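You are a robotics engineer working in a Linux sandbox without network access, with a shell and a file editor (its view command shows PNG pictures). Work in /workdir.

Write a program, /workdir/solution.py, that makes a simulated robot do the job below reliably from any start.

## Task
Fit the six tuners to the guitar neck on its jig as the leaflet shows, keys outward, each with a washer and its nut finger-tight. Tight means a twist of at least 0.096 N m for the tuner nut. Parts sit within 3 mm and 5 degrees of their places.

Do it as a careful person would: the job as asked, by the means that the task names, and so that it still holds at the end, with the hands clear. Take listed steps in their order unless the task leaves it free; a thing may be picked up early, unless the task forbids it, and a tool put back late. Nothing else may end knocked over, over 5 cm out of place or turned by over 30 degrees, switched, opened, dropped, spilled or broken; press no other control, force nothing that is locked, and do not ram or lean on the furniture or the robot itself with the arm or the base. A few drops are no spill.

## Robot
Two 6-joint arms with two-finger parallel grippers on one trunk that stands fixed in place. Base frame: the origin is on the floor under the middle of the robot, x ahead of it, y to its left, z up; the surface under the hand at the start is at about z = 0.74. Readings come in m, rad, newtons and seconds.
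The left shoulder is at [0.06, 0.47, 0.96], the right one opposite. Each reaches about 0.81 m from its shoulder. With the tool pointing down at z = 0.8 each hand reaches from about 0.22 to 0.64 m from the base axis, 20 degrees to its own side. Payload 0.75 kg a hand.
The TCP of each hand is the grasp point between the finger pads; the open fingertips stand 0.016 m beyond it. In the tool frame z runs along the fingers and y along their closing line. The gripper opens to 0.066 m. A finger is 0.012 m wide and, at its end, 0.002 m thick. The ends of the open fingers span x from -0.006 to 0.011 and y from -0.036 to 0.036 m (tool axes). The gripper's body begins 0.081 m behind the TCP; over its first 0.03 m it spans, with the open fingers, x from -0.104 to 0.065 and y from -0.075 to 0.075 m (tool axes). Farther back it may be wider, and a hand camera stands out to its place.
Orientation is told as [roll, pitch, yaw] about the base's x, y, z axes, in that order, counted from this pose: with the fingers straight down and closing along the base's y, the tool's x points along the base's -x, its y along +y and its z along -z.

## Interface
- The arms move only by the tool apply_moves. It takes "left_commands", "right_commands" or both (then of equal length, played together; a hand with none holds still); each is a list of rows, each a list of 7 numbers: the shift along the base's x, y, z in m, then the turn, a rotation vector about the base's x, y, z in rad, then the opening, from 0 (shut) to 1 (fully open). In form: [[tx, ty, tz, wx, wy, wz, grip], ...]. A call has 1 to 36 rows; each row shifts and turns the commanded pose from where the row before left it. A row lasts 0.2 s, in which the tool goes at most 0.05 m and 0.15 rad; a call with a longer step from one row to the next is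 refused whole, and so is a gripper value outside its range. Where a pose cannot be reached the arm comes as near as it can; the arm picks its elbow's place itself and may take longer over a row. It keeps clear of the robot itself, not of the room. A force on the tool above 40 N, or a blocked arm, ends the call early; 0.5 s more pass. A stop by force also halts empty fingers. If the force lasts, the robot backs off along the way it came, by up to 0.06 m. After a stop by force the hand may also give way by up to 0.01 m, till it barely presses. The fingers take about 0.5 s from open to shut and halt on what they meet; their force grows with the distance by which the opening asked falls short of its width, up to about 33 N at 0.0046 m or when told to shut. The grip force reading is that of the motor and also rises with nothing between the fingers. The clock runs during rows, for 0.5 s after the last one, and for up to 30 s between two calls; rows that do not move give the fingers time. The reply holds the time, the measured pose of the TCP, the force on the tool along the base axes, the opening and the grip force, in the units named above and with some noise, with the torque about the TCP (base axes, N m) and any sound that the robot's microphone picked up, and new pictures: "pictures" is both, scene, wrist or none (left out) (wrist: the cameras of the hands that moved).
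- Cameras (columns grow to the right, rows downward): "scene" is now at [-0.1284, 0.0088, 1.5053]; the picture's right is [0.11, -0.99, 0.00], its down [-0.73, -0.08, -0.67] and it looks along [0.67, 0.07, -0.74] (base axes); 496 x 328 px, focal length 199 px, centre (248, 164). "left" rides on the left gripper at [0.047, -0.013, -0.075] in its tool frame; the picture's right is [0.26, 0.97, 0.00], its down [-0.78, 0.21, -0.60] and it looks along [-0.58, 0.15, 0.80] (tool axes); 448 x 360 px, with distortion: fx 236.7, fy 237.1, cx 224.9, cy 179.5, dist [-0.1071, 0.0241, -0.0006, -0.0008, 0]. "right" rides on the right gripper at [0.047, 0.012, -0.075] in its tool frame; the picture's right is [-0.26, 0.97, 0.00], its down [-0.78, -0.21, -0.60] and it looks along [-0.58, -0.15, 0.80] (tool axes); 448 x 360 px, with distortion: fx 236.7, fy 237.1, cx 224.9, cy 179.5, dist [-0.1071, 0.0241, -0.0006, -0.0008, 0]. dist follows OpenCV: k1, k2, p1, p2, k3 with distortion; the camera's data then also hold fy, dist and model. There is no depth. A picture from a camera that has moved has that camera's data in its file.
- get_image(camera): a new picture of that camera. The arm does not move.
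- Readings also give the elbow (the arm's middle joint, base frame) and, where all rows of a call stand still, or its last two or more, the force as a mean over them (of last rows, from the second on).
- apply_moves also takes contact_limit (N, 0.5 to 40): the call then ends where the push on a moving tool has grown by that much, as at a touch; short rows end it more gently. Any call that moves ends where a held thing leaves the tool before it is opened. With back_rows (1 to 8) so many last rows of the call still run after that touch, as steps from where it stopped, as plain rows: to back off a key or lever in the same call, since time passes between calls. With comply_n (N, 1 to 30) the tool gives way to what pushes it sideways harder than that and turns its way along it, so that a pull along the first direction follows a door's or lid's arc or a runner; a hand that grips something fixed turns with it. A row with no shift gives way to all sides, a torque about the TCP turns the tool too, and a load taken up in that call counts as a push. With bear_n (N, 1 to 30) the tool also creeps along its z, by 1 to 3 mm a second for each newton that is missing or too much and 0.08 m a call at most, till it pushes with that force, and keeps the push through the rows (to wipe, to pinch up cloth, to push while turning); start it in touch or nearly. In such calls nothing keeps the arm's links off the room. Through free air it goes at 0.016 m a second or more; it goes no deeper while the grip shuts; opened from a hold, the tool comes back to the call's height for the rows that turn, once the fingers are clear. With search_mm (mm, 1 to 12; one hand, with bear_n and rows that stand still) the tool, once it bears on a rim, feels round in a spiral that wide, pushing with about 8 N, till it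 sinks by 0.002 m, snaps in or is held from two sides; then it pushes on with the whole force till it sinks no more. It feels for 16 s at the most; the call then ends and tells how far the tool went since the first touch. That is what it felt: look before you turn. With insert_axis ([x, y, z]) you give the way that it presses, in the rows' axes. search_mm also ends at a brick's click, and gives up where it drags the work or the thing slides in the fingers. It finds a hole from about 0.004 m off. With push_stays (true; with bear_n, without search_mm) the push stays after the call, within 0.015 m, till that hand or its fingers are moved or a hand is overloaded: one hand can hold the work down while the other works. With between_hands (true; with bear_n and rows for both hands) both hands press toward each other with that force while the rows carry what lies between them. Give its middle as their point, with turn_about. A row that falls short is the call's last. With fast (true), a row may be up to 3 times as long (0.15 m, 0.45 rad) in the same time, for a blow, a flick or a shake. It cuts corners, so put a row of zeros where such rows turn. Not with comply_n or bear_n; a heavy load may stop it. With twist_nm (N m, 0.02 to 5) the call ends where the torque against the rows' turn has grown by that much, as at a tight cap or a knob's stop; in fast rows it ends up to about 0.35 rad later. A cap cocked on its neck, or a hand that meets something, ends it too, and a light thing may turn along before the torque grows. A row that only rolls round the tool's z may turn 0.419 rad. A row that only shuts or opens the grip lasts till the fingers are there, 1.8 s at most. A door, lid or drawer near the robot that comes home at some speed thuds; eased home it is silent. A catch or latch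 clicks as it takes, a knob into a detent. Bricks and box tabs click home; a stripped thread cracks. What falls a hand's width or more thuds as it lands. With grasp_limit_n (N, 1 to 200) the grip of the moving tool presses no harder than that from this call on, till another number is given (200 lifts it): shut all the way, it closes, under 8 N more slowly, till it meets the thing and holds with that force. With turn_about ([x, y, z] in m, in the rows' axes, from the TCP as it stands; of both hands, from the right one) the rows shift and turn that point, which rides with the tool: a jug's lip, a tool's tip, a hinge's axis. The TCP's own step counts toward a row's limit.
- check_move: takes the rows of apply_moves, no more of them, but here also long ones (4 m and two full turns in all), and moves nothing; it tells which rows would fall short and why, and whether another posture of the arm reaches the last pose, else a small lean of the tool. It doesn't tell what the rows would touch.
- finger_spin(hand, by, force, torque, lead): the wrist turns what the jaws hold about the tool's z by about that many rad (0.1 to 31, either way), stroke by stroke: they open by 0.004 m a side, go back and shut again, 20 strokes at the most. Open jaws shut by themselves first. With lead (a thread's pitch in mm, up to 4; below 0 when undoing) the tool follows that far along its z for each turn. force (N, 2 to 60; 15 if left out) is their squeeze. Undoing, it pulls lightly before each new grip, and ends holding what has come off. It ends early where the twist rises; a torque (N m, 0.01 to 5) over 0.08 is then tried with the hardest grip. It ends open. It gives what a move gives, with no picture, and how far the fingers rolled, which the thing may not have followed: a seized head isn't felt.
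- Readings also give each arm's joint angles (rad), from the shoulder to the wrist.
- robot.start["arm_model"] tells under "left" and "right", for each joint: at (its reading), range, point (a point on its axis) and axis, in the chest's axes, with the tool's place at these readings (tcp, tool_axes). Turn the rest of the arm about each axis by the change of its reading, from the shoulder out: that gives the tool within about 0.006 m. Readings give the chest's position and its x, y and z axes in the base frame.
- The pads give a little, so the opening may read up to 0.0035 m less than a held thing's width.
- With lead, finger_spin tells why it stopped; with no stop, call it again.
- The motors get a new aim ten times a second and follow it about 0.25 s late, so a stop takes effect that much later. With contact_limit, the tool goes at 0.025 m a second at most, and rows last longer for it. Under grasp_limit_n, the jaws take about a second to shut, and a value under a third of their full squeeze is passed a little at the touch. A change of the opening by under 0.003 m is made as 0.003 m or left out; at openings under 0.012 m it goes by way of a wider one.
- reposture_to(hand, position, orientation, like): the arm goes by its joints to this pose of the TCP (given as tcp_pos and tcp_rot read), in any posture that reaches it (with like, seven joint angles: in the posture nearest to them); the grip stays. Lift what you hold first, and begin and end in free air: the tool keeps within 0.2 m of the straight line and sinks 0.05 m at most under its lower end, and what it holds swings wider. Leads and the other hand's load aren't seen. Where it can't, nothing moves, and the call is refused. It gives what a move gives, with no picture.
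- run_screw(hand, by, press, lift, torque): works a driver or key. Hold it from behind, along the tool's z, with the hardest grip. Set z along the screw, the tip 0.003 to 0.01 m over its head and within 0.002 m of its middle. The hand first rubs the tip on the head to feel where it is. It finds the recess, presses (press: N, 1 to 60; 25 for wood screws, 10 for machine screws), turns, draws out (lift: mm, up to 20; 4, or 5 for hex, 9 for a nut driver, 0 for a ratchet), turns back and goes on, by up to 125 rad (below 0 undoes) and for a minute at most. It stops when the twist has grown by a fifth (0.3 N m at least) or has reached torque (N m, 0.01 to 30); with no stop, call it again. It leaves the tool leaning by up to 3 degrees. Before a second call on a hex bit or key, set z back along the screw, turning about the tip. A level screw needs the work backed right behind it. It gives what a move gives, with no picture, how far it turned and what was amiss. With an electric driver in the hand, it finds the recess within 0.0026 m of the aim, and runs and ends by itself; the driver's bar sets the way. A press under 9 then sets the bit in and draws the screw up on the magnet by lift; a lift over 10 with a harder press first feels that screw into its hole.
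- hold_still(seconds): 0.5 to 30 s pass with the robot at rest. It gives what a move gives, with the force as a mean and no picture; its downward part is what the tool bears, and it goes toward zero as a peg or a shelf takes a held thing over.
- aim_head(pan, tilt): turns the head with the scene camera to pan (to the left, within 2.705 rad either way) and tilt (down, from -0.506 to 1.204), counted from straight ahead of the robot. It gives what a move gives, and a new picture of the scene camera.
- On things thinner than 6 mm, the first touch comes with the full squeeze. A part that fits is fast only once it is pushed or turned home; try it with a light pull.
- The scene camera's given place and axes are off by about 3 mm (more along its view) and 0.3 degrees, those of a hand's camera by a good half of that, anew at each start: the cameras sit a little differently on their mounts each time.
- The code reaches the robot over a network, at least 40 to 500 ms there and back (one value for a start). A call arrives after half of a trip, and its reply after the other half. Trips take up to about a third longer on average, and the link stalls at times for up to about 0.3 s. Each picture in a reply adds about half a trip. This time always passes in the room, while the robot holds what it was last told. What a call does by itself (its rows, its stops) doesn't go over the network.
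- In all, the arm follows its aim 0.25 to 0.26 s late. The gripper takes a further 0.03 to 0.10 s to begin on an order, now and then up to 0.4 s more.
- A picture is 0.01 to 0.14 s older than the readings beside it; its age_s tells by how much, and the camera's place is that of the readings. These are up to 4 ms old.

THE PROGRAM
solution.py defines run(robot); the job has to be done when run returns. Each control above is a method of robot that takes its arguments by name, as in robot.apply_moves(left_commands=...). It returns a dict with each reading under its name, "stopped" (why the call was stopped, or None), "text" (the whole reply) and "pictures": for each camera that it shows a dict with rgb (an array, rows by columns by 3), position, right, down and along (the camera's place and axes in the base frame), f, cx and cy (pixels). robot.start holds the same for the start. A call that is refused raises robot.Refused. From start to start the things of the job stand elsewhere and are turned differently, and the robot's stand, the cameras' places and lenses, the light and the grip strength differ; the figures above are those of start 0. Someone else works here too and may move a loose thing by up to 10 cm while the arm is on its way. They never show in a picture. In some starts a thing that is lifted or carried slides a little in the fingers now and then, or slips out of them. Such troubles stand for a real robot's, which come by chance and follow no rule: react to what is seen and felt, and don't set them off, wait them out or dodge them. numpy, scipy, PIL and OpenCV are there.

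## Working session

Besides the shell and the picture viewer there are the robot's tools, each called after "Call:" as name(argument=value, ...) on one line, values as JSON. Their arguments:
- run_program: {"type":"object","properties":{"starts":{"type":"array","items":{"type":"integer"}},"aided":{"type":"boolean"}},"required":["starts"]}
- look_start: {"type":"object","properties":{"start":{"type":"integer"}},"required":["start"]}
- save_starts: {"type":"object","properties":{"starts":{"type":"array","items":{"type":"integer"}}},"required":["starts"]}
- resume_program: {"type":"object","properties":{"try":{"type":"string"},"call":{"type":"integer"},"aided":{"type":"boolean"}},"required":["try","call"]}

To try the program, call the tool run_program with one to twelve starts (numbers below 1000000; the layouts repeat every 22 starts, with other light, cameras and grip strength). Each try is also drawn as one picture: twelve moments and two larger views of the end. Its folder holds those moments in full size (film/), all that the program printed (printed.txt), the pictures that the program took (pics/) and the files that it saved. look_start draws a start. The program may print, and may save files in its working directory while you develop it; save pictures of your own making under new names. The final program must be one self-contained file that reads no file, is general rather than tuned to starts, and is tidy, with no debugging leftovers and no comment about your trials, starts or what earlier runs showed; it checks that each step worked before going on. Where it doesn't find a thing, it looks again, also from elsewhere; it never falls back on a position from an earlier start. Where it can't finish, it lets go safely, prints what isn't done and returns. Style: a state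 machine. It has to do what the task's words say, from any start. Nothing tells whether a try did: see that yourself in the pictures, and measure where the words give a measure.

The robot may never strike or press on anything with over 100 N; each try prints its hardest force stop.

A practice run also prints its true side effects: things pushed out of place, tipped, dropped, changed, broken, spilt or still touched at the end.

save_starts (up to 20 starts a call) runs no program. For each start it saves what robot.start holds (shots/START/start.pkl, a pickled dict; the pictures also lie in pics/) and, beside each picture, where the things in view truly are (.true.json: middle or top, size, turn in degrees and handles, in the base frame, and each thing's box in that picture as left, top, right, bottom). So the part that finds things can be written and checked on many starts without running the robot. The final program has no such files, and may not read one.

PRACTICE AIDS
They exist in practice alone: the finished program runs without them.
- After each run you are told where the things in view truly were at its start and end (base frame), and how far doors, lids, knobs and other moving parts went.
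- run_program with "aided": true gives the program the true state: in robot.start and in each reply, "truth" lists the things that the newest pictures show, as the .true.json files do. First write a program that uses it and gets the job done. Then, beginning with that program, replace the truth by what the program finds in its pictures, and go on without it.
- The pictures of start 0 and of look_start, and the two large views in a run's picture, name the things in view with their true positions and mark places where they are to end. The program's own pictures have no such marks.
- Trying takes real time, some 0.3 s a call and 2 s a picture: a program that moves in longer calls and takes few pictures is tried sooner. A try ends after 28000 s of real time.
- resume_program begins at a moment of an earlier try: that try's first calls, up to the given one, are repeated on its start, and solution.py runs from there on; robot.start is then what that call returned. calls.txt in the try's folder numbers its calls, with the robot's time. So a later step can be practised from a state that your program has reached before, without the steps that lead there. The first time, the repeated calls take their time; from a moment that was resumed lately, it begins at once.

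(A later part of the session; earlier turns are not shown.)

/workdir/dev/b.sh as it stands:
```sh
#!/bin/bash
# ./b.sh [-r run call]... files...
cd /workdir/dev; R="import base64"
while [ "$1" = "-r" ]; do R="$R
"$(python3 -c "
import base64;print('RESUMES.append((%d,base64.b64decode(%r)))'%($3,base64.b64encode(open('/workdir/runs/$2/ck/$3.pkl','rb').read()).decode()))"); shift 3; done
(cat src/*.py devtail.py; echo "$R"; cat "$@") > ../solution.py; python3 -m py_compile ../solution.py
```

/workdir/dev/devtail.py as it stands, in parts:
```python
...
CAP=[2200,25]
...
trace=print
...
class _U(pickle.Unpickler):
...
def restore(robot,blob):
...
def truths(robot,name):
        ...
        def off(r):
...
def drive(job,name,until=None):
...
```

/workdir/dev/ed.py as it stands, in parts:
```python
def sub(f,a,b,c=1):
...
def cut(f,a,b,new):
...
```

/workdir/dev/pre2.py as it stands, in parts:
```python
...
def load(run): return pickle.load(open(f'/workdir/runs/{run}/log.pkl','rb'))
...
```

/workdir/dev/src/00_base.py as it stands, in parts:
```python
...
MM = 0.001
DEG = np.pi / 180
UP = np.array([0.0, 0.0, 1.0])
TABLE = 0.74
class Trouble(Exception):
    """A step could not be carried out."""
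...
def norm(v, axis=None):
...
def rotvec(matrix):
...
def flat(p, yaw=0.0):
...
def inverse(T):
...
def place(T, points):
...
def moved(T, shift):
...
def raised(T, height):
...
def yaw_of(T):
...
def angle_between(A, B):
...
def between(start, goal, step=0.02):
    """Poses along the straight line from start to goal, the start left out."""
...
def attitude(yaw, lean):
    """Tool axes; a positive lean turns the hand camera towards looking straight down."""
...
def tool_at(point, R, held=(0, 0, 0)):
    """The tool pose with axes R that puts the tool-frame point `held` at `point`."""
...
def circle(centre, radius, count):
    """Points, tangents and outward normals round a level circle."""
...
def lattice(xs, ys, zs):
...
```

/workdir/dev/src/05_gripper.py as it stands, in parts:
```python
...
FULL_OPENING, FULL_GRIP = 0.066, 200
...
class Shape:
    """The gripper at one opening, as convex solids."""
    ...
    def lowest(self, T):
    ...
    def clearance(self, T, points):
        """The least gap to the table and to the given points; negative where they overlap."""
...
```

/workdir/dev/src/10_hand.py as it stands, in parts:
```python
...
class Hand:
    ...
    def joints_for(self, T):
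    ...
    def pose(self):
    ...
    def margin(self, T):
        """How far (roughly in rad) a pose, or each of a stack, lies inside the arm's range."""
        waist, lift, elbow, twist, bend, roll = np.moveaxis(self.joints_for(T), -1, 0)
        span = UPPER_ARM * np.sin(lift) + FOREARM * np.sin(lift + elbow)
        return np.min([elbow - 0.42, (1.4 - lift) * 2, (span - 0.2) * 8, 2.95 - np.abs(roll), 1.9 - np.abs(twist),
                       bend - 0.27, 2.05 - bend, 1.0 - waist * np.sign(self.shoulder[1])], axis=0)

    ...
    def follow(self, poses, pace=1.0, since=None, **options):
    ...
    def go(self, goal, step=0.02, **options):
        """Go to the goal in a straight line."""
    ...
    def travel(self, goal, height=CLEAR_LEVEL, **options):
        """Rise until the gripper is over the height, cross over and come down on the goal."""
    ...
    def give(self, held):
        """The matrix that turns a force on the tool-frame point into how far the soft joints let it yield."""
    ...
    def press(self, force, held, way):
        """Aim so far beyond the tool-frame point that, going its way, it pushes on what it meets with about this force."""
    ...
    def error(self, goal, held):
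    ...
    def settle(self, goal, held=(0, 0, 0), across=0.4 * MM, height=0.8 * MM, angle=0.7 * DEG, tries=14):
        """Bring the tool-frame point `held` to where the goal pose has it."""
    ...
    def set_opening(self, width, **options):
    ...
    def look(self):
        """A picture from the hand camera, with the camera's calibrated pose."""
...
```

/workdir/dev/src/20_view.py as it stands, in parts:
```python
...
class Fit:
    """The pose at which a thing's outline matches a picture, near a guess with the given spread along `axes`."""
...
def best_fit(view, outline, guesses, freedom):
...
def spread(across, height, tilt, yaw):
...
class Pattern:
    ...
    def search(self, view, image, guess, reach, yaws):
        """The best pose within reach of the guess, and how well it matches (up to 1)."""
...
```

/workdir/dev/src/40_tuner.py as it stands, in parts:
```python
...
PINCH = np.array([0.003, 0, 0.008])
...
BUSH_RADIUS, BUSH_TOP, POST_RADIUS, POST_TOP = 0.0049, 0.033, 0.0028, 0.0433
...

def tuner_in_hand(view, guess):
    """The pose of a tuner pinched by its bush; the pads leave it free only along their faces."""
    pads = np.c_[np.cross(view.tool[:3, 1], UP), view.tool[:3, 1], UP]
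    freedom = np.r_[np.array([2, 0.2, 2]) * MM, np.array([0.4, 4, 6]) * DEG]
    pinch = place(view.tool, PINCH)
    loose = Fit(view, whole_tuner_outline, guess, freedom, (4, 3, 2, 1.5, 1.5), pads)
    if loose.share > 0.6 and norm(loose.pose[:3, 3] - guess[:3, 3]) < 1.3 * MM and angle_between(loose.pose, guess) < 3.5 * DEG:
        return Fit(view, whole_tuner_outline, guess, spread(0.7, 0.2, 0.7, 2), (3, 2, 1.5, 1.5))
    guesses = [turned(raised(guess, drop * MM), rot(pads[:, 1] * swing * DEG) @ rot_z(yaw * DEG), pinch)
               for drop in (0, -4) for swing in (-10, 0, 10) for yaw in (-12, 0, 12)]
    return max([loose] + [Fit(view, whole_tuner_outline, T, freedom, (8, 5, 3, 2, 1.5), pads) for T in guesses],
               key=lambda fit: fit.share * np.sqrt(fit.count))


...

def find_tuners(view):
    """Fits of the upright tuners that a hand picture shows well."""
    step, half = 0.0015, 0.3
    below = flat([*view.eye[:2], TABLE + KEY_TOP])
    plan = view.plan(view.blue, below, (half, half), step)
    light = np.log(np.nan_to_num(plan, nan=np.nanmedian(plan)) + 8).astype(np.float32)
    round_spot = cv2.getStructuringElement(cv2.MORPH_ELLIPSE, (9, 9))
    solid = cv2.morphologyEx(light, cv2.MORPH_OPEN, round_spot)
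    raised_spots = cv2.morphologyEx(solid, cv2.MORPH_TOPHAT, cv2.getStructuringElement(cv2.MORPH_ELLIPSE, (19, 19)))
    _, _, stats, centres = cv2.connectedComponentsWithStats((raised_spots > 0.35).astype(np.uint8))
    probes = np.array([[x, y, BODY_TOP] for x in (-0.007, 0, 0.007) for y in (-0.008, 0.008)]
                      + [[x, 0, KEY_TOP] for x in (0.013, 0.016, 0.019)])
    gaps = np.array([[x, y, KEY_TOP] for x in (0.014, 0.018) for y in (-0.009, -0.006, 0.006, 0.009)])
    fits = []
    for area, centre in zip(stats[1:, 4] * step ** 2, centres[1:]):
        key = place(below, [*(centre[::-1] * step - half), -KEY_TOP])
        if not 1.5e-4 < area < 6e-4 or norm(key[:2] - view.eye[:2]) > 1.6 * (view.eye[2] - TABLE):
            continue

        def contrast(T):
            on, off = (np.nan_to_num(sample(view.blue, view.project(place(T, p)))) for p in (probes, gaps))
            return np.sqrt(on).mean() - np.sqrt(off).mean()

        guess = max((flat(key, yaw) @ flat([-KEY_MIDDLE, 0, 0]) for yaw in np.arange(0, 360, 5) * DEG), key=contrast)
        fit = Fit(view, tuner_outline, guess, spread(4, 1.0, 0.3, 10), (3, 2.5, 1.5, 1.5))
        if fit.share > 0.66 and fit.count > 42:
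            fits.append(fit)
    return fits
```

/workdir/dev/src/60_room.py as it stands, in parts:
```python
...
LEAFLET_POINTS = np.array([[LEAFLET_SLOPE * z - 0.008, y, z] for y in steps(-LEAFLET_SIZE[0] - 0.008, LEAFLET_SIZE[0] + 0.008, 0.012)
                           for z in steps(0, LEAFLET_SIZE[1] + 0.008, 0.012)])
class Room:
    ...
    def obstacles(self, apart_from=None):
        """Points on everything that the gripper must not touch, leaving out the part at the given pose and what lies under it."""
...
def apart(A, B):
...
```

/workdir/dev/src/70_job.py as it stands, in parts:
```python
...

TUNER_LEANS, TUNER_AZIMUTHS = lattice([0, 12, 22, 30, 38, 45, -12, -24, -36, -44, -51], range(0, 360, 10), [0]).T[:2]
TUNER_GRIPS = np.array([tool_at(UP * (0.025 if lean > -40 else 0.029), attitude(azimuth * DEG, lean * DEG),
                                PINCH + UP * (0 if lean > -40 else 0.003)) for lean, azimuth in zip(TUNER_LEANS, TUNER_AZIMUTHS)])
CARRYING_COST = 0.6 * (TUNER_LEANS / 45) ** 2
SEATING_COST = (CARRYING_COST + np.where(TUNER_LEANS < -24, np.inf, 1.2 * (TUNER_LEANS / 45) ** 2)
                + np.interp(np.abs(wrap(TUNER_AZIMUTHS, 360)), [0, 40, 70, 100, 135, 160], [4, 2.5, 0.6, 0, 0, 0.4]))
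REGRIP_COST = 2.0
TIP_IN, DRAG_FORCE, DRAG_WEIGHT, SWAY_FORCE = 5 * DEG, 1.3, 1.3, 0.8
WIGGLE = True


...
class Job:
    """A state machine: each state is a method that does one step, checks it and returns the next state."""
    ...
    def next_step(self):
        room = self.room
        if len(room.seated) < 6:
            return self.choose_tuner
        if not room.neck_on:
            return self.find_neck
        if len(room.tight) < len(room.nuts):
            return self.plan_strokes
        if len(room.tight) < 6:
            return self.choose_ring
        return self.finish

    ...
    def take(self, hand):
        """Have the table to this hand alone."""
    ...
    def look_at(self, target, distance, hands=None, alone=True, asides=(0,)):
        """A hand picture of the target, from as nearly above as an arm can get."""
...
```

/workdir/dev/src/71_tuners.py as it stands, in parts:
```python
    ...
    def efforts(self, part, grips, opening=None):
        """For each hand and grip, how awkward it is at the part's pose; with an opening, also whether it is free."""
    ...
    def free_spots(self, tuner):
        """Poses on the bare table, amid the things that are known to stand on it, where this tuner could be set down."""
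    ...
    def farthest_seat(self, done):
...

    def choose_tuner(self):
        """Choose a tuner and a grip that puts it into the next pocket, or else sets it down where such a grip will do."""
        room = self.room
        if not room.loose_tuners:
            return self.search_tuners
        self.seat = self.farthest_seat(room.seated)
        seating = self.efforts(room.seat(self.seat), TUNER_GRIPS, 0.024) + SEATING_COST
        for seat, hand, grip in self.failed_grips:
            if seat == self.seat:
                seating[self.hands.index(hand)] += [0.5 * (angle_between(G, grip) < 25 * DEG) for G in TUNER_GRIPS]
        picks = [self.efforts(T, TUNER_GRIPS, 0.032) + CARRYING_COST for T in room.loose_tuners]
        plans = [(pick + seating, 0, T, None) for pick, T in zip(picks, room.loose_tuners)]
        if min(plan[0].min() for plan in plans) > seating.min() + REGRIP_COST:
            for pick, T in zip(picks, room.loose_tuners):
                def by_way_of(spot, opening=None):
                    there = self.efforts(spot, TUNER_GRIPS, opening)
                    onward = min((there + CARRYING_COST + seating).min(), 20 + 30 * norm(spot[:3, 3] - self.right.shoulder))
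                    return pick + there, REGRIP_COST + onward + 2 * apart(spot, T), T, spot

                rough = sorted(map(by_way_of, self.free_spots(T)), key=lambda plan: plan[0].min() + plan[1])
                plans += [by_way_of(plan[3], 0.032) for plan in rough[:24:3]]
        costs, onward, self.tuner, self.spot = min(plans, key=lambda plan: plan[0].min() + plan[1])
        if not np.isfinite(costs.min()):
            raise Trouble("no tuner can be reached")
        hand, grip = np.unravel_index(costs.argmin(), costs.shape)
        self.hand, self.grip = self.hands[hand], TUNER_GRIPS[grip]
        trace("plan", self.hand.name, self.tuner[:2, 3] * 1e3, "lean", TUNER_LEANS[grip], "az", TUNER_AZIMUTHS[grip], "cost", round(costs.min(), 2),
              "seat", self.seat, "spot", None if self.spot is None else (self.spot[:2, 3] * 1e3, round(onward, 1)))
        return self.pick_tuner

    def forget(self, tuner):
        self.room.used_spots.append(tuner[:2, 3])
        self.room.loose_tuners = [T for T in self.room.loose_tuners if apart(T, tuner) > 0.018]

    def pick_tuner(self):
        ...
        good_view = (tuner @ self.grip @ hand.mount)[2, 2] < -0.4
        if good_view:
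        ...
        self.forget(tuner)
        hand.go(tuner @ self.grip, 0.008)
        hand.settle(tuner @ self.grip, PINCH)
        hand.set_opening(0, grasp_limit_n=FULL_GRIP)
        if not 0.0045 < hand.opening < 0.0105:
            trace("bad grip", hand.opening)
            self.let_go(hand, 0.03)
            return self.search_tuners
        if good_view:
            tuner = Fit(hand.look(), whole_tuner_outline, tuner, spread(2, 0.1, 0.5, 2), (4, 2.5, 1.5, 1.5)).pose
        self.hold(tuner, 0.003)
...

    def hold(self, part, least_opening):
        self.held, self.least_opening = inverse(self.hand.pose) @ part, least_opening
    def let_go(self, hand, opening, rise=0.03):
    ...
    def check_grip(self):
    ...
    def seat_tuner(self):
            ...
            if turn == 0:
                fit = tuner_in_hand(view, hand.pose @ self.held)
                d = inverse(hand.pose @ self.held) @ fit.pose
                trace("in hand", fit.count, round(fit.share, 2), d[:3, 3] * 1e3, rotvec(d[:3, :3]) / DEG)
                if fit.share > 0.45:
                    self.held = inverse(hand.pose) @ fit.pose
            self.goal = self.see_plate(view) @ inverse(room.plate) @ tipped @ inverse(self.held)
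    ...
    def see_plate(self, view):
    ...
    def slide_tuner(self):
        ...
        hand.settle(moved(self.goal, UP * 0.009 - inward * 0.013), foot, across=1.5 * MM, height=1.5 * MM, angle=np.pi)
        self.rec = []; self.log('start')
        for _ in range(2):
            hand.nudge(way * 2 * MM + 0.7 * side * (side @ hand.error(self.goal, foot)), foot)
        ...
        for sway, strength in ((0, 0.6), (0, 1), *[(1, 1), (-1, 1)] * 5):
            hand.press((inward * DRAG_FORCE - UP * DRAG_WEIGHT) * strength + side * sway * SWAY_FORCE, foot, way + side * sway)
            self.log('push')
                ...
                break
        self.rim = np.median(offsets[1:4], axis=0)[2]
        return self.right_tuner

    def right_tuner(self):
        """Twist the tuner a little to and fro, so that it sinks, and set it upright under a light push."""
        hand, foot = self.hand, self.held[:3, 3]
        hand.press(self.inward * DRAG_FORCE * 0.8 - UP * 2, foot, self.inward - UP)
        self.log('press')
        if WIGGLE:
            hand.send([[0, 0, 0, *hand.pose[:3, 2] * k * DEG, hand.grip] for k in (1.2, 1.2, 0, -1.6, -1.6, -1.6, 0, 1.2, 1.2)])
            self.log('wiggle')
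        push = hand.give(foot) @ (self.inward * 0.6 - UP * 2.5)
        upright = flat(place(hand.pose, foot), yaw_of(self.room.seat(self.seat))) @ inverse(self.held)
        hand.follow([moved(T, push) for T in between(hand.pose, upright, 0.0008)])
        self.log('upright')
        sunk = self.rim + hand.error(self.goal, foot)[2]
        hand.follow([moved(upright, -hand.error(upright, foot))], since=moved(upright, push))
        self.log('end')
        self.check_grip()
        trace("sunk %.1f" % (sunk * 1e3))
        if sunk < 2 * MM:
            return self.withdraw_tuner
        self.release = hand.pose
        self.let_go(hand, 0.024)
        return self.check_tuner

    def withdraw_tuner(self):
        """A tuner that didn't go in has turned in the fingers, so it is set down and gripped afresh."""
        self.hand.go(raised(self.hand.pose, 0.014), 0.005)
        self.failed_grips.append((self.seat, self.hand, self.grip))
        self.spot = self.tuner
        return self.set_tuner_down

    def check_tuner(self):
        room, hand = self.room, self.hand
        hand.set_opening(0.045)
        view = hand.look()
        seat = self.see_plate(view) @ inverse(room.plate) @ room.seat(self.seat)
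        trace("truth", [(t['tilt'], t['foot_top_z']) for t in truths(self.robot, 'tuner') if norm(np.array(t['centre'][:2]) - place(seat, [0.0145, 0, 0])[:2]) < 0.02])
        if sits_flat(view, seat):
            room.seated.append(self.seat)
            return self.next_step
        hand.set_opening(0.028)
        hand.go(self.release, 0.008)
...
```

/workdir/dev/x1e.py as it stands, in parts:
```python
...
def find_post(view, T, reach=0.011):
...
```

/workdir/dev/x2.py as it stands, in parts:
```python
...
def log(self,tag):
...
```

```bash
cd /workdir/dev; cat > off.py <<'E'
# offline restore of a checkpoint
import glob,pickle,sys
exec(''.join(open(_f).read() for _f in sorted(glob.glob('/workdir/dev/src/*.py')))+open('/workdir/dev/devtail.py').read())
from plot import plot,grid
class _R:
    n=0; log=[]
def job_at(run,n): return restore(_R(),open('/workdir/runs/%s/ck/%d.pkl'%(run,n),'rb').read())
E
cat > x2f.py <<'E'
from off import *
job,name=job_at('051_start19',501)
print(name); room=job.room
print(room.seated,[T[:3,3] for T in room.loose_tuners],[yaw_of(T)/DEG for T in room.loose_tuners],room.plate[:3,3],room.leaflet[:3,3],yaw_of(room.leaflet)/DEG,room.board[:3,3],room.neck[:3,3])
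T=room.loose_tuners[0]
for h in job.hands:
    m=h.margin(T@TUNER_GRIPS); print(h.name,m.max(),TUNER_LEANS[m.argmax()],TUNER_AZIMUTHS[m.argmax()],(m>0.01).sum())
e=job.efforts(T,TUNER_GRIPS); print(np.isfinite(e).sum(1))
e2=job.efforts(T,TUNER_GRIPS,0.032); print(np.isfinite(e2).sum(1))
ob=room.obstacles(apart_from=T); sh=Shape(0.032)
for k in np.flatnonzero(np.isfinite(e).any(0)): print(TUNER_LEANS[k],TUNER_AZIMUTHS[k],e[:,k],sh.clearance(T@TUNER_GRIPS[k],ob)*1e3, (sh.lowest(T@TUNER_GRIPS[k])-TABLE)*1e3)
print(len(job.free_spots(T)))
E
ls /workdir/runs/051_start19/ck | sort -n | tail -8; python3 x2f.py; tail -30 /workdir/runs/051_start19/out.txt
```

```text
487.pkl
497.pkl
503.pkl
505.pkl
509.pkl
513.pkl
517.pkl
521.pkl
== set_tuner_down [466]
== choose_tuner [476]
plan right [ 340.78 -301.5 ] lean -12 az 260 cost 1.43 seat 3 spot None
== pick_tuner [476]
near 90 0.7 [-0.06 -0.    0.2 ]
== seat_tuner [485]
in hand 53 0.6 [0.09 0.15 0.05] [ 0.19 -0.04  0.2 ]
== slide_tuner [487]
== right_tuner [497]
sunk 2.4
== check_tuner [503]
truth [(0, [0.752, 0.795])]
sits 86 0.68 [ 0.07 -0.15  0.08] 1.25
== next_step [505]
== choose_tuner [505]
!! TROUBLE Trouble no tuner can be reached [505]
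== recover [505]
== next_step [509]
== choose_tuner [509]
!! TROUBLE Trouble no tuner can be reached [509]
== recover [509]
== next_step [513]
== choose_tuner [513]
!! TROUBLE Trouble no tuner can be reached [513]
== recover [513]
== next_step [517]
== choose_tuner [517]
!! TROUBLE Trouble no tuner can be reached [517]
== recover [517]
== finish [521]Traceback (most recent call last):
  File "/workdir/dev/x2f.py", line 2, in <module>
    job,name=job_at('051_start19',501)
             ~~~~~~^^^^^^^^^^^^^^^^^^^
  File "/workdir/dev/off.py", line 7, in job_at
    def job_at(run,n): return restore(_R(),open('/workdir/runs/%s/ck/%d.pkl'%(run,n),'rb').read())
                                           ~~~~^^^^^^^^^^^^^^^^^^^^^^^^^^^^^^^^^^^^^^^^^^^
FileNotFoundError: [Errno 2] No such file or directory: '/workdir/runs/051_start19/ck/501.pkl'
```

```bash
cd /workdir/dev; sed -i 's/,501)/,505)/' x2f.py; python3 x2f.py
```

```text
recover
[0, 1, 2, 4, 3] [array([ 0.69, -0.07,  0.74])] [-178.0768879311096] [0.44 0.02 0.76] [0.58 0.17 0.74] 3.0 [ 0.5  -0.2   0.75] [0.29 0.07 0.76]
left -0.42345256793174774 0 0 0
right 0.010473918110244507 -51 210 1
[0 1]
[0 0]
-51 210 [ inf 2.48] -1.1732068087793035 21.383120204266138
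300
```

```bash
cd /workdir/dev; cat > x2f.py <<'E'
from off import *
job,name=job_at('051_start19',505)
room=job.room
T=room.loose_tuners[0]; print(T[:3,3]*1e3)
ob=room.obstacles(apart_from=T); sh=Shape(0.032); h=job.right
for lean in (-44,-51,-55,-58,-61,-64):
  for az in range(170,260,5):
    G=tool_at(UP*0.029,attitude(az*DEG,lean*DEG),PINCH+UP*0.003); P=T@G
    m=min(h.margin(P),h.margin(raised(P,0.06)))
    if m>-0.07: print(lean,az,'m %.3f'%m,h.joints_for(P),'clear %.1f leaflet %.1f low %.1f'%(sh.clearance(P,ob)*1e3,sh.clearance(P,place(room.leaflet,LEAFLET_POINTS))*1e3,(sh.lowest(P)-TABLE)*1e3))
E
python3 x2f.py; ls /workdir/runs/051_start19/ /workdir/runs/051_start19/pics | head -30
```

```text
[685.19 -72.85 740.  ]
-51 195 m -0.059 [ 0.65  1.43  0.48 -0.66  0.44  0.85] clear -7.1 leaflet -7.1 low 21.4
-51 200 m -0.009 [ 0.62  1.4   0.53 -0.53  0.36  0.67] clear -4.1 leaflet -4.1 low 21.4
-51 205 m 0.020 [ 0.6   1.39  0.56 -0.32  0.3   0.41] clear -1.0 leaflet -1.0 low 21.4
-51 210 m 0.010 [ 0.57  1.38  0.57 -0.04  0.28  0.07] clear -1.2 leaflet -1.2 low 21.4
-51 215 m 0.022 [ 0.55  1.39  0.56  0.24  0.3  -0.27] clear -0.8 leaflet -0.8 low 21.4
-51 220 m -0.004 [ 0.53  1.4   0.53  0.46  0.35 -0.55] clear 3.7 leaflet 3.7 low 21.4
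-51 225 m -0.051 [ 0.5   1.43  0.48  0.6   0.42 -0.74] clear 7.9 leaflet 7.9 low 21.4
-55 195 m -0.010 [ 0.65  1.41  0.57 -0.91  0.35  1.1 ] clear -5.4 leaflet -5.4 low 21.3
-55 200 m -0.013 [ 0.63  1.38  0.62 -0.81  0.26  0.95] clear -2.2 leaflet -2.2 low 21.3
-55 220 m -0.027 [ 0.52  1.38  0.62  0.74  0.24 -0.82] clear 4.7 leaflet 4.7 low 21.3
-55 225 m -0.003 [ 0.5   1.4   0.58  0.86  0.33 -1.  ] clear 9.0 leaflet 9.0 low 21.3
-55 230 m -0.068 [ 0.47  1.43  0.51  0.9   0.44 -1.09] clear 13.0 leaflet 13.0 low 21.3
-58 190 m -0.057 [ 0.68  1.43  0.55 -1.14  0.42  1.38] clear -6.9 leaflet -6.9 low 20.3
-58 195 m 0.009 [ 0.65  1.4   0.62 -1.16  0.31  1.35] clear -3.9 leaflet -3.9 low 20.3
-58 200 m -0.061 [ 0.63  1.37  0.67 -1.14  0.21  1.28] clear -0.6 leaflet -0.6 low 20.3
-58 225 m 0.016 [ 0.49  1.39  0.63  1.12  0.29 -1.26] clear 9.9 leaflet 9.9 low 20.3
-58 230 m -0.046 [ 0.47  1.42  0.56  1.11  0.4  -1.3 ] clear 14.0 leaflet 14.0 low 20.3
-61 190 m -0.048 [ 0.68  1.42  0.6  -1.35  0.4   1.59] clear -4.9 leaflet -4.9 low 14.7
-61 195 m 0.015 [ 0.66  1.39  0.66 -1.44  0.3   1.63] clear -2.2 leaflet -2.2 low 14.7
-61 225 m 0.008 [ 0.49  1.39  0.67  1.42  0.28 -1.56] clear 10.9 leaflet 10.9 low 14.7
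-61 230 m -0.037 [ 0.47  1.42  0.61  1.33  0.38 -1.52] clear 14.2 leaflet 14.7 low 14.7
-64 190 m -0.050 [ 0.69  1.42  0.63 -1.55  0.41  1.79] clear -3.0 leaflet -3.0 low 9.2
-64 195 m 0.011 [ 0.66  1.39  0.7  -1.71  0.31  1.9 ] clear 0.3 leaflet 0.3 low 9.2
-64 200 m -0.068 [ 0.63  1.37  0.74 -1.93  0.22  2.07] clear 1.2 leaflet 1.2 low 9.2
-64 225 m 0.017 [ 0.49  1.39  0.7   1.71  0.29 -1.84] clear 7.0 leaflet 9.2 low 9.2
-64 230 m -0.040 [ 0.46  1.42  0.64  1.54  0.39 -1.73] clear 9.2 leaflet 9.2 low 9.2
/workdir/runs/051_start19/:
calls.txt
ck
film
film.png
log.pkl
out.txt
pics
printed.txt
rec.pkl
solution.py
views.pkl

/workdir/runs/051_start19/pics:
000_left.json
000_left.png
000_right.json
000_right.png
000_scene.json
000_scene.png
004_scene.json
004_scene.png
007_left.json
007_left.png
009_left.json
009_left.png
012_left.json
012_left.png
014_left.json
014_left.png
```

```bash
cd /workdir/dev; cat ed.py; cat > e1.py <<'E'
from ed import *
cut('40','def tuner_in_hand','def find_tuners','''def find_post(view, T, reach):
    """Where near its place the picture best shows the end of a tuner's post, an evenly coloured disc with a clear rim.

    Gives the level shift from that place, and how good the likeness is.
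    """
    step, half = 0.25 * MM, (0.0035 + reach,) * 2
    plan = np.dstack([view.plan(channel, raised(T, POST_TOP), half, step) for channel in cv2.split(np.sqrt(view.rgb))])
    slopes = np.stack(np.gradient(np.nan_to_num(plan), axis=(0, 1)), -1)
    grid = np.moveaxis(np.mgrid[-14:15, -14:15], 0, -1) * step

    def mean(values, weights):
        return cv2.matchTemplate(values.astype(np.float32), (weights / weights.sum()).astype(np.float32), cv2.TM_CCORR)

    rough = mean(norm(norm(slopes, 3), 2), norm(grid, 2) < 1.7 * MM)
    rim = [mean(norm(slopes @ way, 2), np.exp(-0.5 * (norm(grid - way * 2.55 * MM, 2) / step) ** 2))
           for way in circle((0, 0, 0), 1, 16)[0][:, :2]]
    likeness = np.log(np.add(rim, 0.05)).mean(0) - np.log(rough + 0.08)
    shift = np.unravel_index(likeness.argmax(), likeness.shape) - (np.array(likeness.shape) - 1) / 2
    return T[:3, :2] @ shift * step, float(likeness.max())


def sits_flat(view, seat):
    """Whether the tuner stands upright in its pocket rather than with an edge on the rim."""
    fit = Fit(view, whole_tuner_outline, seat, spread(0.5, 0.3, 0.5, 1), (3, 2, 1.5, 1.5))
    trace("sits", fit.count, round(fit.share, 2), (fit.pose[:3, 3] - seat[:3, 3]) * 1e3, round(find_post(view, seat, MM)[1], 2), find_post(view, seat, 0.011)[0] * 1e3, round(find_post(view, seat, 0.011)[1], 2))
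    return fit.share > 0.45 and find_post(view, seat, MM)[1] > 0.25


''')
cut('70','TUNER_LEANS, TUNER_AZIMUTHS =','TUNER_GRIPS =','''TUNER_LEANS, TUNER_AZIMUTHS, _ = np.vstack([lattice([0, 12, 22, 30, 38, 45, -12, -24, -36, -44], range(0, 360, 10), [0]),
                                            lattice([-51, -55, -59], range(0, 360, 4), [0])]).T
''')
sub('70','''TIP_IN, DRAG_FORCE, DRAG_WEIGHT, SWAY_FORCE = 5 * DEG, 1.3, 1.3, 0.8
WIGGLE = True
''','''TIP_IN, DRAG_FORCE, DRAG_WEIGHT, SWAY_FORCE = 5 * DEG, 1.3, 1.3, 0.8
''')
sub('70','''        if not room.neck_on:
            return self.find_neck''','''        if not room.neck_on:
            return self.check_tuners''')
cut('71','    def choose_tuner','    def forget','''    def seating_costs(self):
        """How awkward each hand and grip is at the pocket; grips that failed there count as worse."""
        costs = self.efforts(self.room.seat(self.seat), TUNER_GRIPS, 0.024) + SEATING_COST
        for seat, hand, grip in self.failed_grips:
            if seat == self.seat:
                costs[self.hands.index(hand)] += [0.5 * (angle_between(G, grip) < 25 * DEG) for G in TUNER_GRIPS]
        return costs

    def detours(self, tuner, pick, seating):
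        """Plans that set the tuner down where a grip that suits the pocket will do, or at least nearer to the arm."""
        def by_way_of(spot, opening=None):
            there = self.efforts(spot, TUNER_GRIPS, opening)
            onward = min((there + CARRYING_COST + seating).min(), 20 + 30 * norm(spot[:3, 3] - self.right.shoulder))
            return pick + there, REGRIP_COST + onward + 2 * apart(spot, tuner), tuner, spot

        rough = sorted(map(by_way_of, self.free_spots(tuner)), key=lambda plan: plan[0].min() + plan[1])
        return [by_way_of(plan[3], 0.032) for plan in rough[:24:3]]

    def adopt(self, plans):
        """Take the best of the plans: (costs by hand and grip, further cost, the tuner, where to set it down if at all)."""
        costs, _, self.tuner, self.spot = min(plans, key=lambda plan: plan[0].min() + plan[1])
        if not np.isfinite(costs.min()):
            raise Trouble("no tuner can be reached")
        hand, grip = np.unravel_index(costs.argmin(), costs.shape)
        self.hand, self.grip = self.hands[hand], TUNER_GRIPS[grip]
        trace("plan", self.hand.name, self.tuner[:2, 3] * 1e3, "lean", TUNER_LEANS[grip], "az", TUNER_AZIMUTHS[grip], "cost", round(costs.min(), 2), "seat", self.seat, "spot", None if self.spot is None else self.spot[:2, 3] * 1e3)

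    def choose_tuner(self):
        """Choose a tuner and a grip that puts it into the next pocket, or else a place from which that can be done."""
        room = self.room
        if not room.loose_tuners:
            return self.search_tuners
        self.seat = self.farthest_seat(room.seated)
        seating = self.seating_costs()
        picks = [self.efforts(T, TUNER_GRIPS, 0.032) + CARRYING_COST for T in room.loose_tuners]
        plans = [(pick + seating, 0, T, None) for pick, T in zip(picks, room.loose_tuners)]
        if min(plan[0].min() for plan in plans) > seating.min() + REGRIP_COST:
            for pick, T in zip(picks, room.loose_tuners):
                plans += self.detours(T, pick, seating)
        self.adopt(plans)
        return self.pick_tuner

''')
sub('71','''                fit = tuner_in_hand(view, hand.pose @ self.held)
                d = inverse(hand.pose @ self.held) @ fit.pose
                trace("in hand", fit.count, round(fit.share, 2), d[:3, 3] * 1e3, rotvec(d[:3, :3]) / DEG)
                if fit.share > 0.45:
''','''                guesses = [hand.pose @ self.held @ flat((0, 0, 0), yaw * DEG) for yaw in (0, -8, 8)]
                fit = best_fit(view, whole_tuner_outline, guesses, spread(0.5, 0.2, 0.4, 2.5))
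                trace("in hand", fit.count, round(fit.share, 2), (inverse(guesses[0]) @ fit.pose)[:3, 3] * 1e3, rotvec((inverse(guesses[0]) @ fit.pose)[:3, :3]) / DEG)
                if fit.share > 0.55 and fit.count > 35:
''')
sub('71','''            hand.press((inward * DRAG_FORCE - UP * DRAG_WEIGHT) * strength''','''            hand.press((inward * DRAG_FORCE - UP * self.par[0]) * strength''')
sub('71','''        self.rim = np.median(offsets[1:4], axis=0)[2]
''','')
cut('71','    def right_tuner','ZZZ','''    def right_tuner(self):
        """Press the tuner down into the corner and set it upright there."""
        hand, foot = self.hand, self.held[:3, 3]
        hand.press(self.inward * 0.6 - UP * (1.5 if self.par[1] else 3), foot, -UP * self.par[1])
        self.log('sink')
        push = hand.give(foot) @ (self.inward * 0.5 - UP * 2.5)
        upright = flat(place(hand.pose, foot), yaw_of(self.room.seat(self.seat))) @ inverse(self.held)
        hand.follow([moved(T, push) for T in between(hand.pose, upright, 0.0008)])
        self.log('upright')
        depth = hand.error(self.goal, foot)[2]
        hand.follow([moved(upright, -hand.error(upright, foot))], since=moved(upright, push))
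        self.log('end')
        self.check_grip()
        trace("sunk %.1f" % (depth * 1e3))
        if depth < 1.5 * MM:
            return self.withdraw_tuner
        self.let_go(hand, 0.024)
        return self.check_tuner

    def withdraw_tuner(self):
        """A tuner that didn't go in has turned in the fingers, so it is set down and gripped afresh."""
        self.hand.go(raised(self.hand.pose, 0.014), 0.005)
        self.failed_grips.append((self.seat, self.hand, self.grip))
        self.spot = self.tuner
        return self.set_tuner_down

    def seat_in(self, view, index):
        return self.see_plate(view) @ inverse(self.room.plate) @ self.room.seat(index)

    def check_tuner(self):
        """Look at the tuner aslant and from above."""
        room, hand = self.room, self.hand
        room.seated.append(self.seat)
        hand.set_opening(0.045)
        views = [hand.look(), self.look_at(place(room.seat(self.seat), UP * 0.02), 0.14, [hand])]
        trace("truth", [(t['tilt'], t['foot_top_z']) for t in truths(self.robot, 'tuner') if apart(flat(t['centre']), room.seat(self.seat) @ flat([0.0145, 0, 0])) < 0.02])
        if all([sits_flat(view, self.seat_in(view, self.seat)) for view in views]):
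            return self.next_step
        self.failed_grips.append((self.seat, hand, self.grip))
        return self.take_tuner_out

    def check_tuners(self):
        """Make sure that no tuner has been disturbed before the neck goes on."""
        view = self.look_at(self.room.plate[:3, 3], 0.18)
        for self.seat in range(6):
            if not sits_flat(view, self.seat_in(view, self.seat)):
                near = self.look_at(place(self.room.seat(self.seat), UP * 0.02), 0.14)
                if not sits_flat(near, self.seat_in(near, self.seat)):
                    return self.take_tuner_out
        return self.find_neck

    def take_tuner_out(self):
        """Grip a tuner that stands askew in its pocket, to set it down on the table."""
        room = self.room
        view = self.look_at(place(room.seat(self.seat), UP * 0.02), 0.14)
        seat = self.seat_in(view, self.seat)
        shift, likeness = find_post(view, seat, 0.011)
        room.seated.remove(self.seat)
        trace("post", shift * 1e3, likeness)
        tuner = moved(seat, shift * 0.58 + UP * 0.002)
        self.adopt(self.detours(tuner, self.efforts(tuner, TUNER_GRIPS, 0.028) + 3 * CARRYING_COST, self.seating_costs()))
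        hand = self.take(self.hand)
        hand.grip = 0.026 / FULL_OPENING
        hand.travel(raised(tuner @ self.grip, 0.03))
        if not self.grip_tuner(tuner):
            return self.search_tuners
        self.hold(tuner, 0.003)
        hand.go(raised(hand.pose, 0.014), 0.005)
        return self.set_tuner_down

''')
sub('71','''        hand.go(tuner @ self.grip, 0.008)
        hand.settle(tuner @ self.grip, PINCH)
        hand.set_opening(0, grasp_limit_n=FULL_GRIP)
        if not 0.0045 < hand.opening < 0.0105:
            trace("bad grip", hand.opening)
            self.let_go(hand, 0.03)
            return self.search_tuners
''','''        if not self.grip_tuner(tuner):
            return self.search_tuners
''')
sub('71','''    def hold(self''','''    def grip_tuner(self, tuner):
        """Come down round the bush and shut the jaws; tells whether they hold it."""
        hand = self.hand
        hand.go(tuner @ self.grip, 0.008)
        hand.settle(tuner @ self.grip, PINCH)
        hand.set_opening(0, grasp_limit_n=FULL_GRIP)
        if 0.0045 < hand.opening < 0.0105:
            return True
        trace("bad grip", hand.opening)
        self.let_go(hand, 0.03)
        return False

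    def hold(self''')
sub('71',"        self.rec = []; self.log('start')\n","        self.log('start')\n")
E
cat >> ed.py <<'E'
E
```

```text
def sub(f,a,b,c=1):
    f='/workdir/dev/'+f if '/' in f or f=='devtail.py' else [x for x in __import__('glob').glob('/workdir/dev/src/%s*'%f)][0]
    s=open(f).read(); assert a in s,(f,a); open(f,'w').write(s.replace(a,b,c))
def cut(f,a,b,new):
    f=[x for x in __import__('glob').glob('/workdir/dev/src/%s*'%f)][0]
    s=open(f).read(); i=s.index(a); j=s.index(b,i+1) if b else len(s); open(f,'w').write(s[:i]+new+s[j:])
```

```bash
cd /workdir/dev; cp -r src src_051; sed -i "s/'ZZZ'/None/" e1.py; python3 e1.py && cat > x2.py <<'E'
CAP[0]=650
REC=[]
def near(self,p):
    t=[t for t in truths(self.robot,'tuner') if norm(np.array(t['centre'][:2])-p[:2])<0.03]
    t=min(t,key=lambda t:norm(np.array(t['centre'][:2])-p[:2])) if t else None
    return (t['tilt'],t['yaw'],round(t['foot_top_z'][0]*1e3),round(t['foot_top_z'][1]*1e3)) if t else (np.nan,)*4
def log(self,tag):
    if tag=='start':
        self.rec=[]; k=len(REC)+int(self.room.plate[0,3]*1e4); self.par=((1.3,2.3)[k%2],k//2%2)
    hand,foot=self.hand,self.held[:3,3]; T=hand.pose@self.held; seat=self.room.seat(self.seat)
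    self.rec.append((tag,self.robot.n,-hand.error(self.goal, foot)*1e3*np.r_[np.sign(self.inward[:2]),1],rotvec((T@inverse(seat))[:3,:3])/DEG,near(self,place(T,[0.0145,0,0])),hand.joints.copy()))
    if tag=='end':
        g=[k for k,G in enumerate(TUNER_GRIPS) if np.allclose(G,self.grip)][0]
        REC.append(dict(seat=self.seat,hand=hand.name,par=(TUNER_LEANS[g],TUNER_AZIMUTHS[g]),var=self.par,rec=self.rec)); pickle.dump(REC,open('rec.pkl','wb'))
Job.log=log
@dev
def run(job,name):
    drive(job,name,'find_neck')
E
cat > x2a.py <<'E'
from pre2 import *
import re,collections
C=collections.defaultdict(lambda:[0,0])
for d in sorted(glob.glob('/workdir/runs/%s_*'%sys.argv[1])):
    txt=open(d+'/out.txt').read()
    try: R=pickle.load(open(d+'/rec.pkl','rb'))
    except: R=[]
    print('#',d[-7:],len(R),txt.strip().split('\n')[-1][:60],[l[:90] for l in txt.split('\n') if 'TROUBLE' in l or 'stopped' in l or 'bad grip' in l][:4])
    blocks=re.split(r'== seat_tuner',txt)[1:]; blocks=[b for b in blocks if '== right_tuner' in b or '== withdraw_tuner' in b]
    for r,b in zip(R,blocks):
        m=re.search(r'truth \[\((\d+), \[([\d.]+)',b); good=bool(m) and int(m.group(1))<=1 and float(m.group(2))<0.7525; acc=bool(m) and 'take_tuner_out' not in b
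        C[r['var']][0]+=good; C[r['var']][1]+=1
        if good and acc and len(sys.argv)<3: continue
        print(r['hand'][0],r['seat'],'%d/%d'%r['par'],r['var'],'|'.join((tag[0] if tag!='push' else '')+'%.1f,%.1f,%.1f t%.0f'%(*p,t[0]) for tag,_,p,rv,t,q in r['rec'][3:-1][-7:]),'y%.0f f%.0f'%r['rec'][-1][4][1:3],m.groups() if m else '','OK' if good and acc else 'FALSE' if good!=acc else 'XX')
print(dict(C),np.sum(list(C.values()),0))
E
./b.sh x2.py; python3 - <<'E'
import sys; sys.path.insert(0,'/workdir/dev')
exec(open('/workdir/dev/off.py').read())
import time
job,name=job_at('051_start19',505); t=time.time(); job.choose_tuner(); print(time.time()-t)
E
```

```text
Traceback (most recent call last):
  File "<stdin>", line 4, in <module>
  File "<string>", line 1248, in choose_tuner
  File "<string>", line 1231, in adopt
Trouble: no tuner can be reached
```

```bash
cd /workdir/dev; python3 - <<'E'
from ed import *
sub('70','lattice([-51, -55, -59], range(0, 360, 4), [0])','lattice([-51, -55, -59], range(0, 360, 3), [0])')
sub('10','bend - 0.27','bend - 0.24')
E
./b.sh x2.py; python3 - <<'E'
import sys; sys.path.insert(0,'/workdir/dev')
exec(open('/workdir/dev/off.py').read())
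import time
job,name=job_at('051_start19',505); t=time.time(); job.choose_tuner(); print(time.time()-t)
E
```

```text
plan right [685.19 -72.85] lean -55 az 222 cost 3.15 seat 5 spot [ 390. -150.]
2.48842453956604
```

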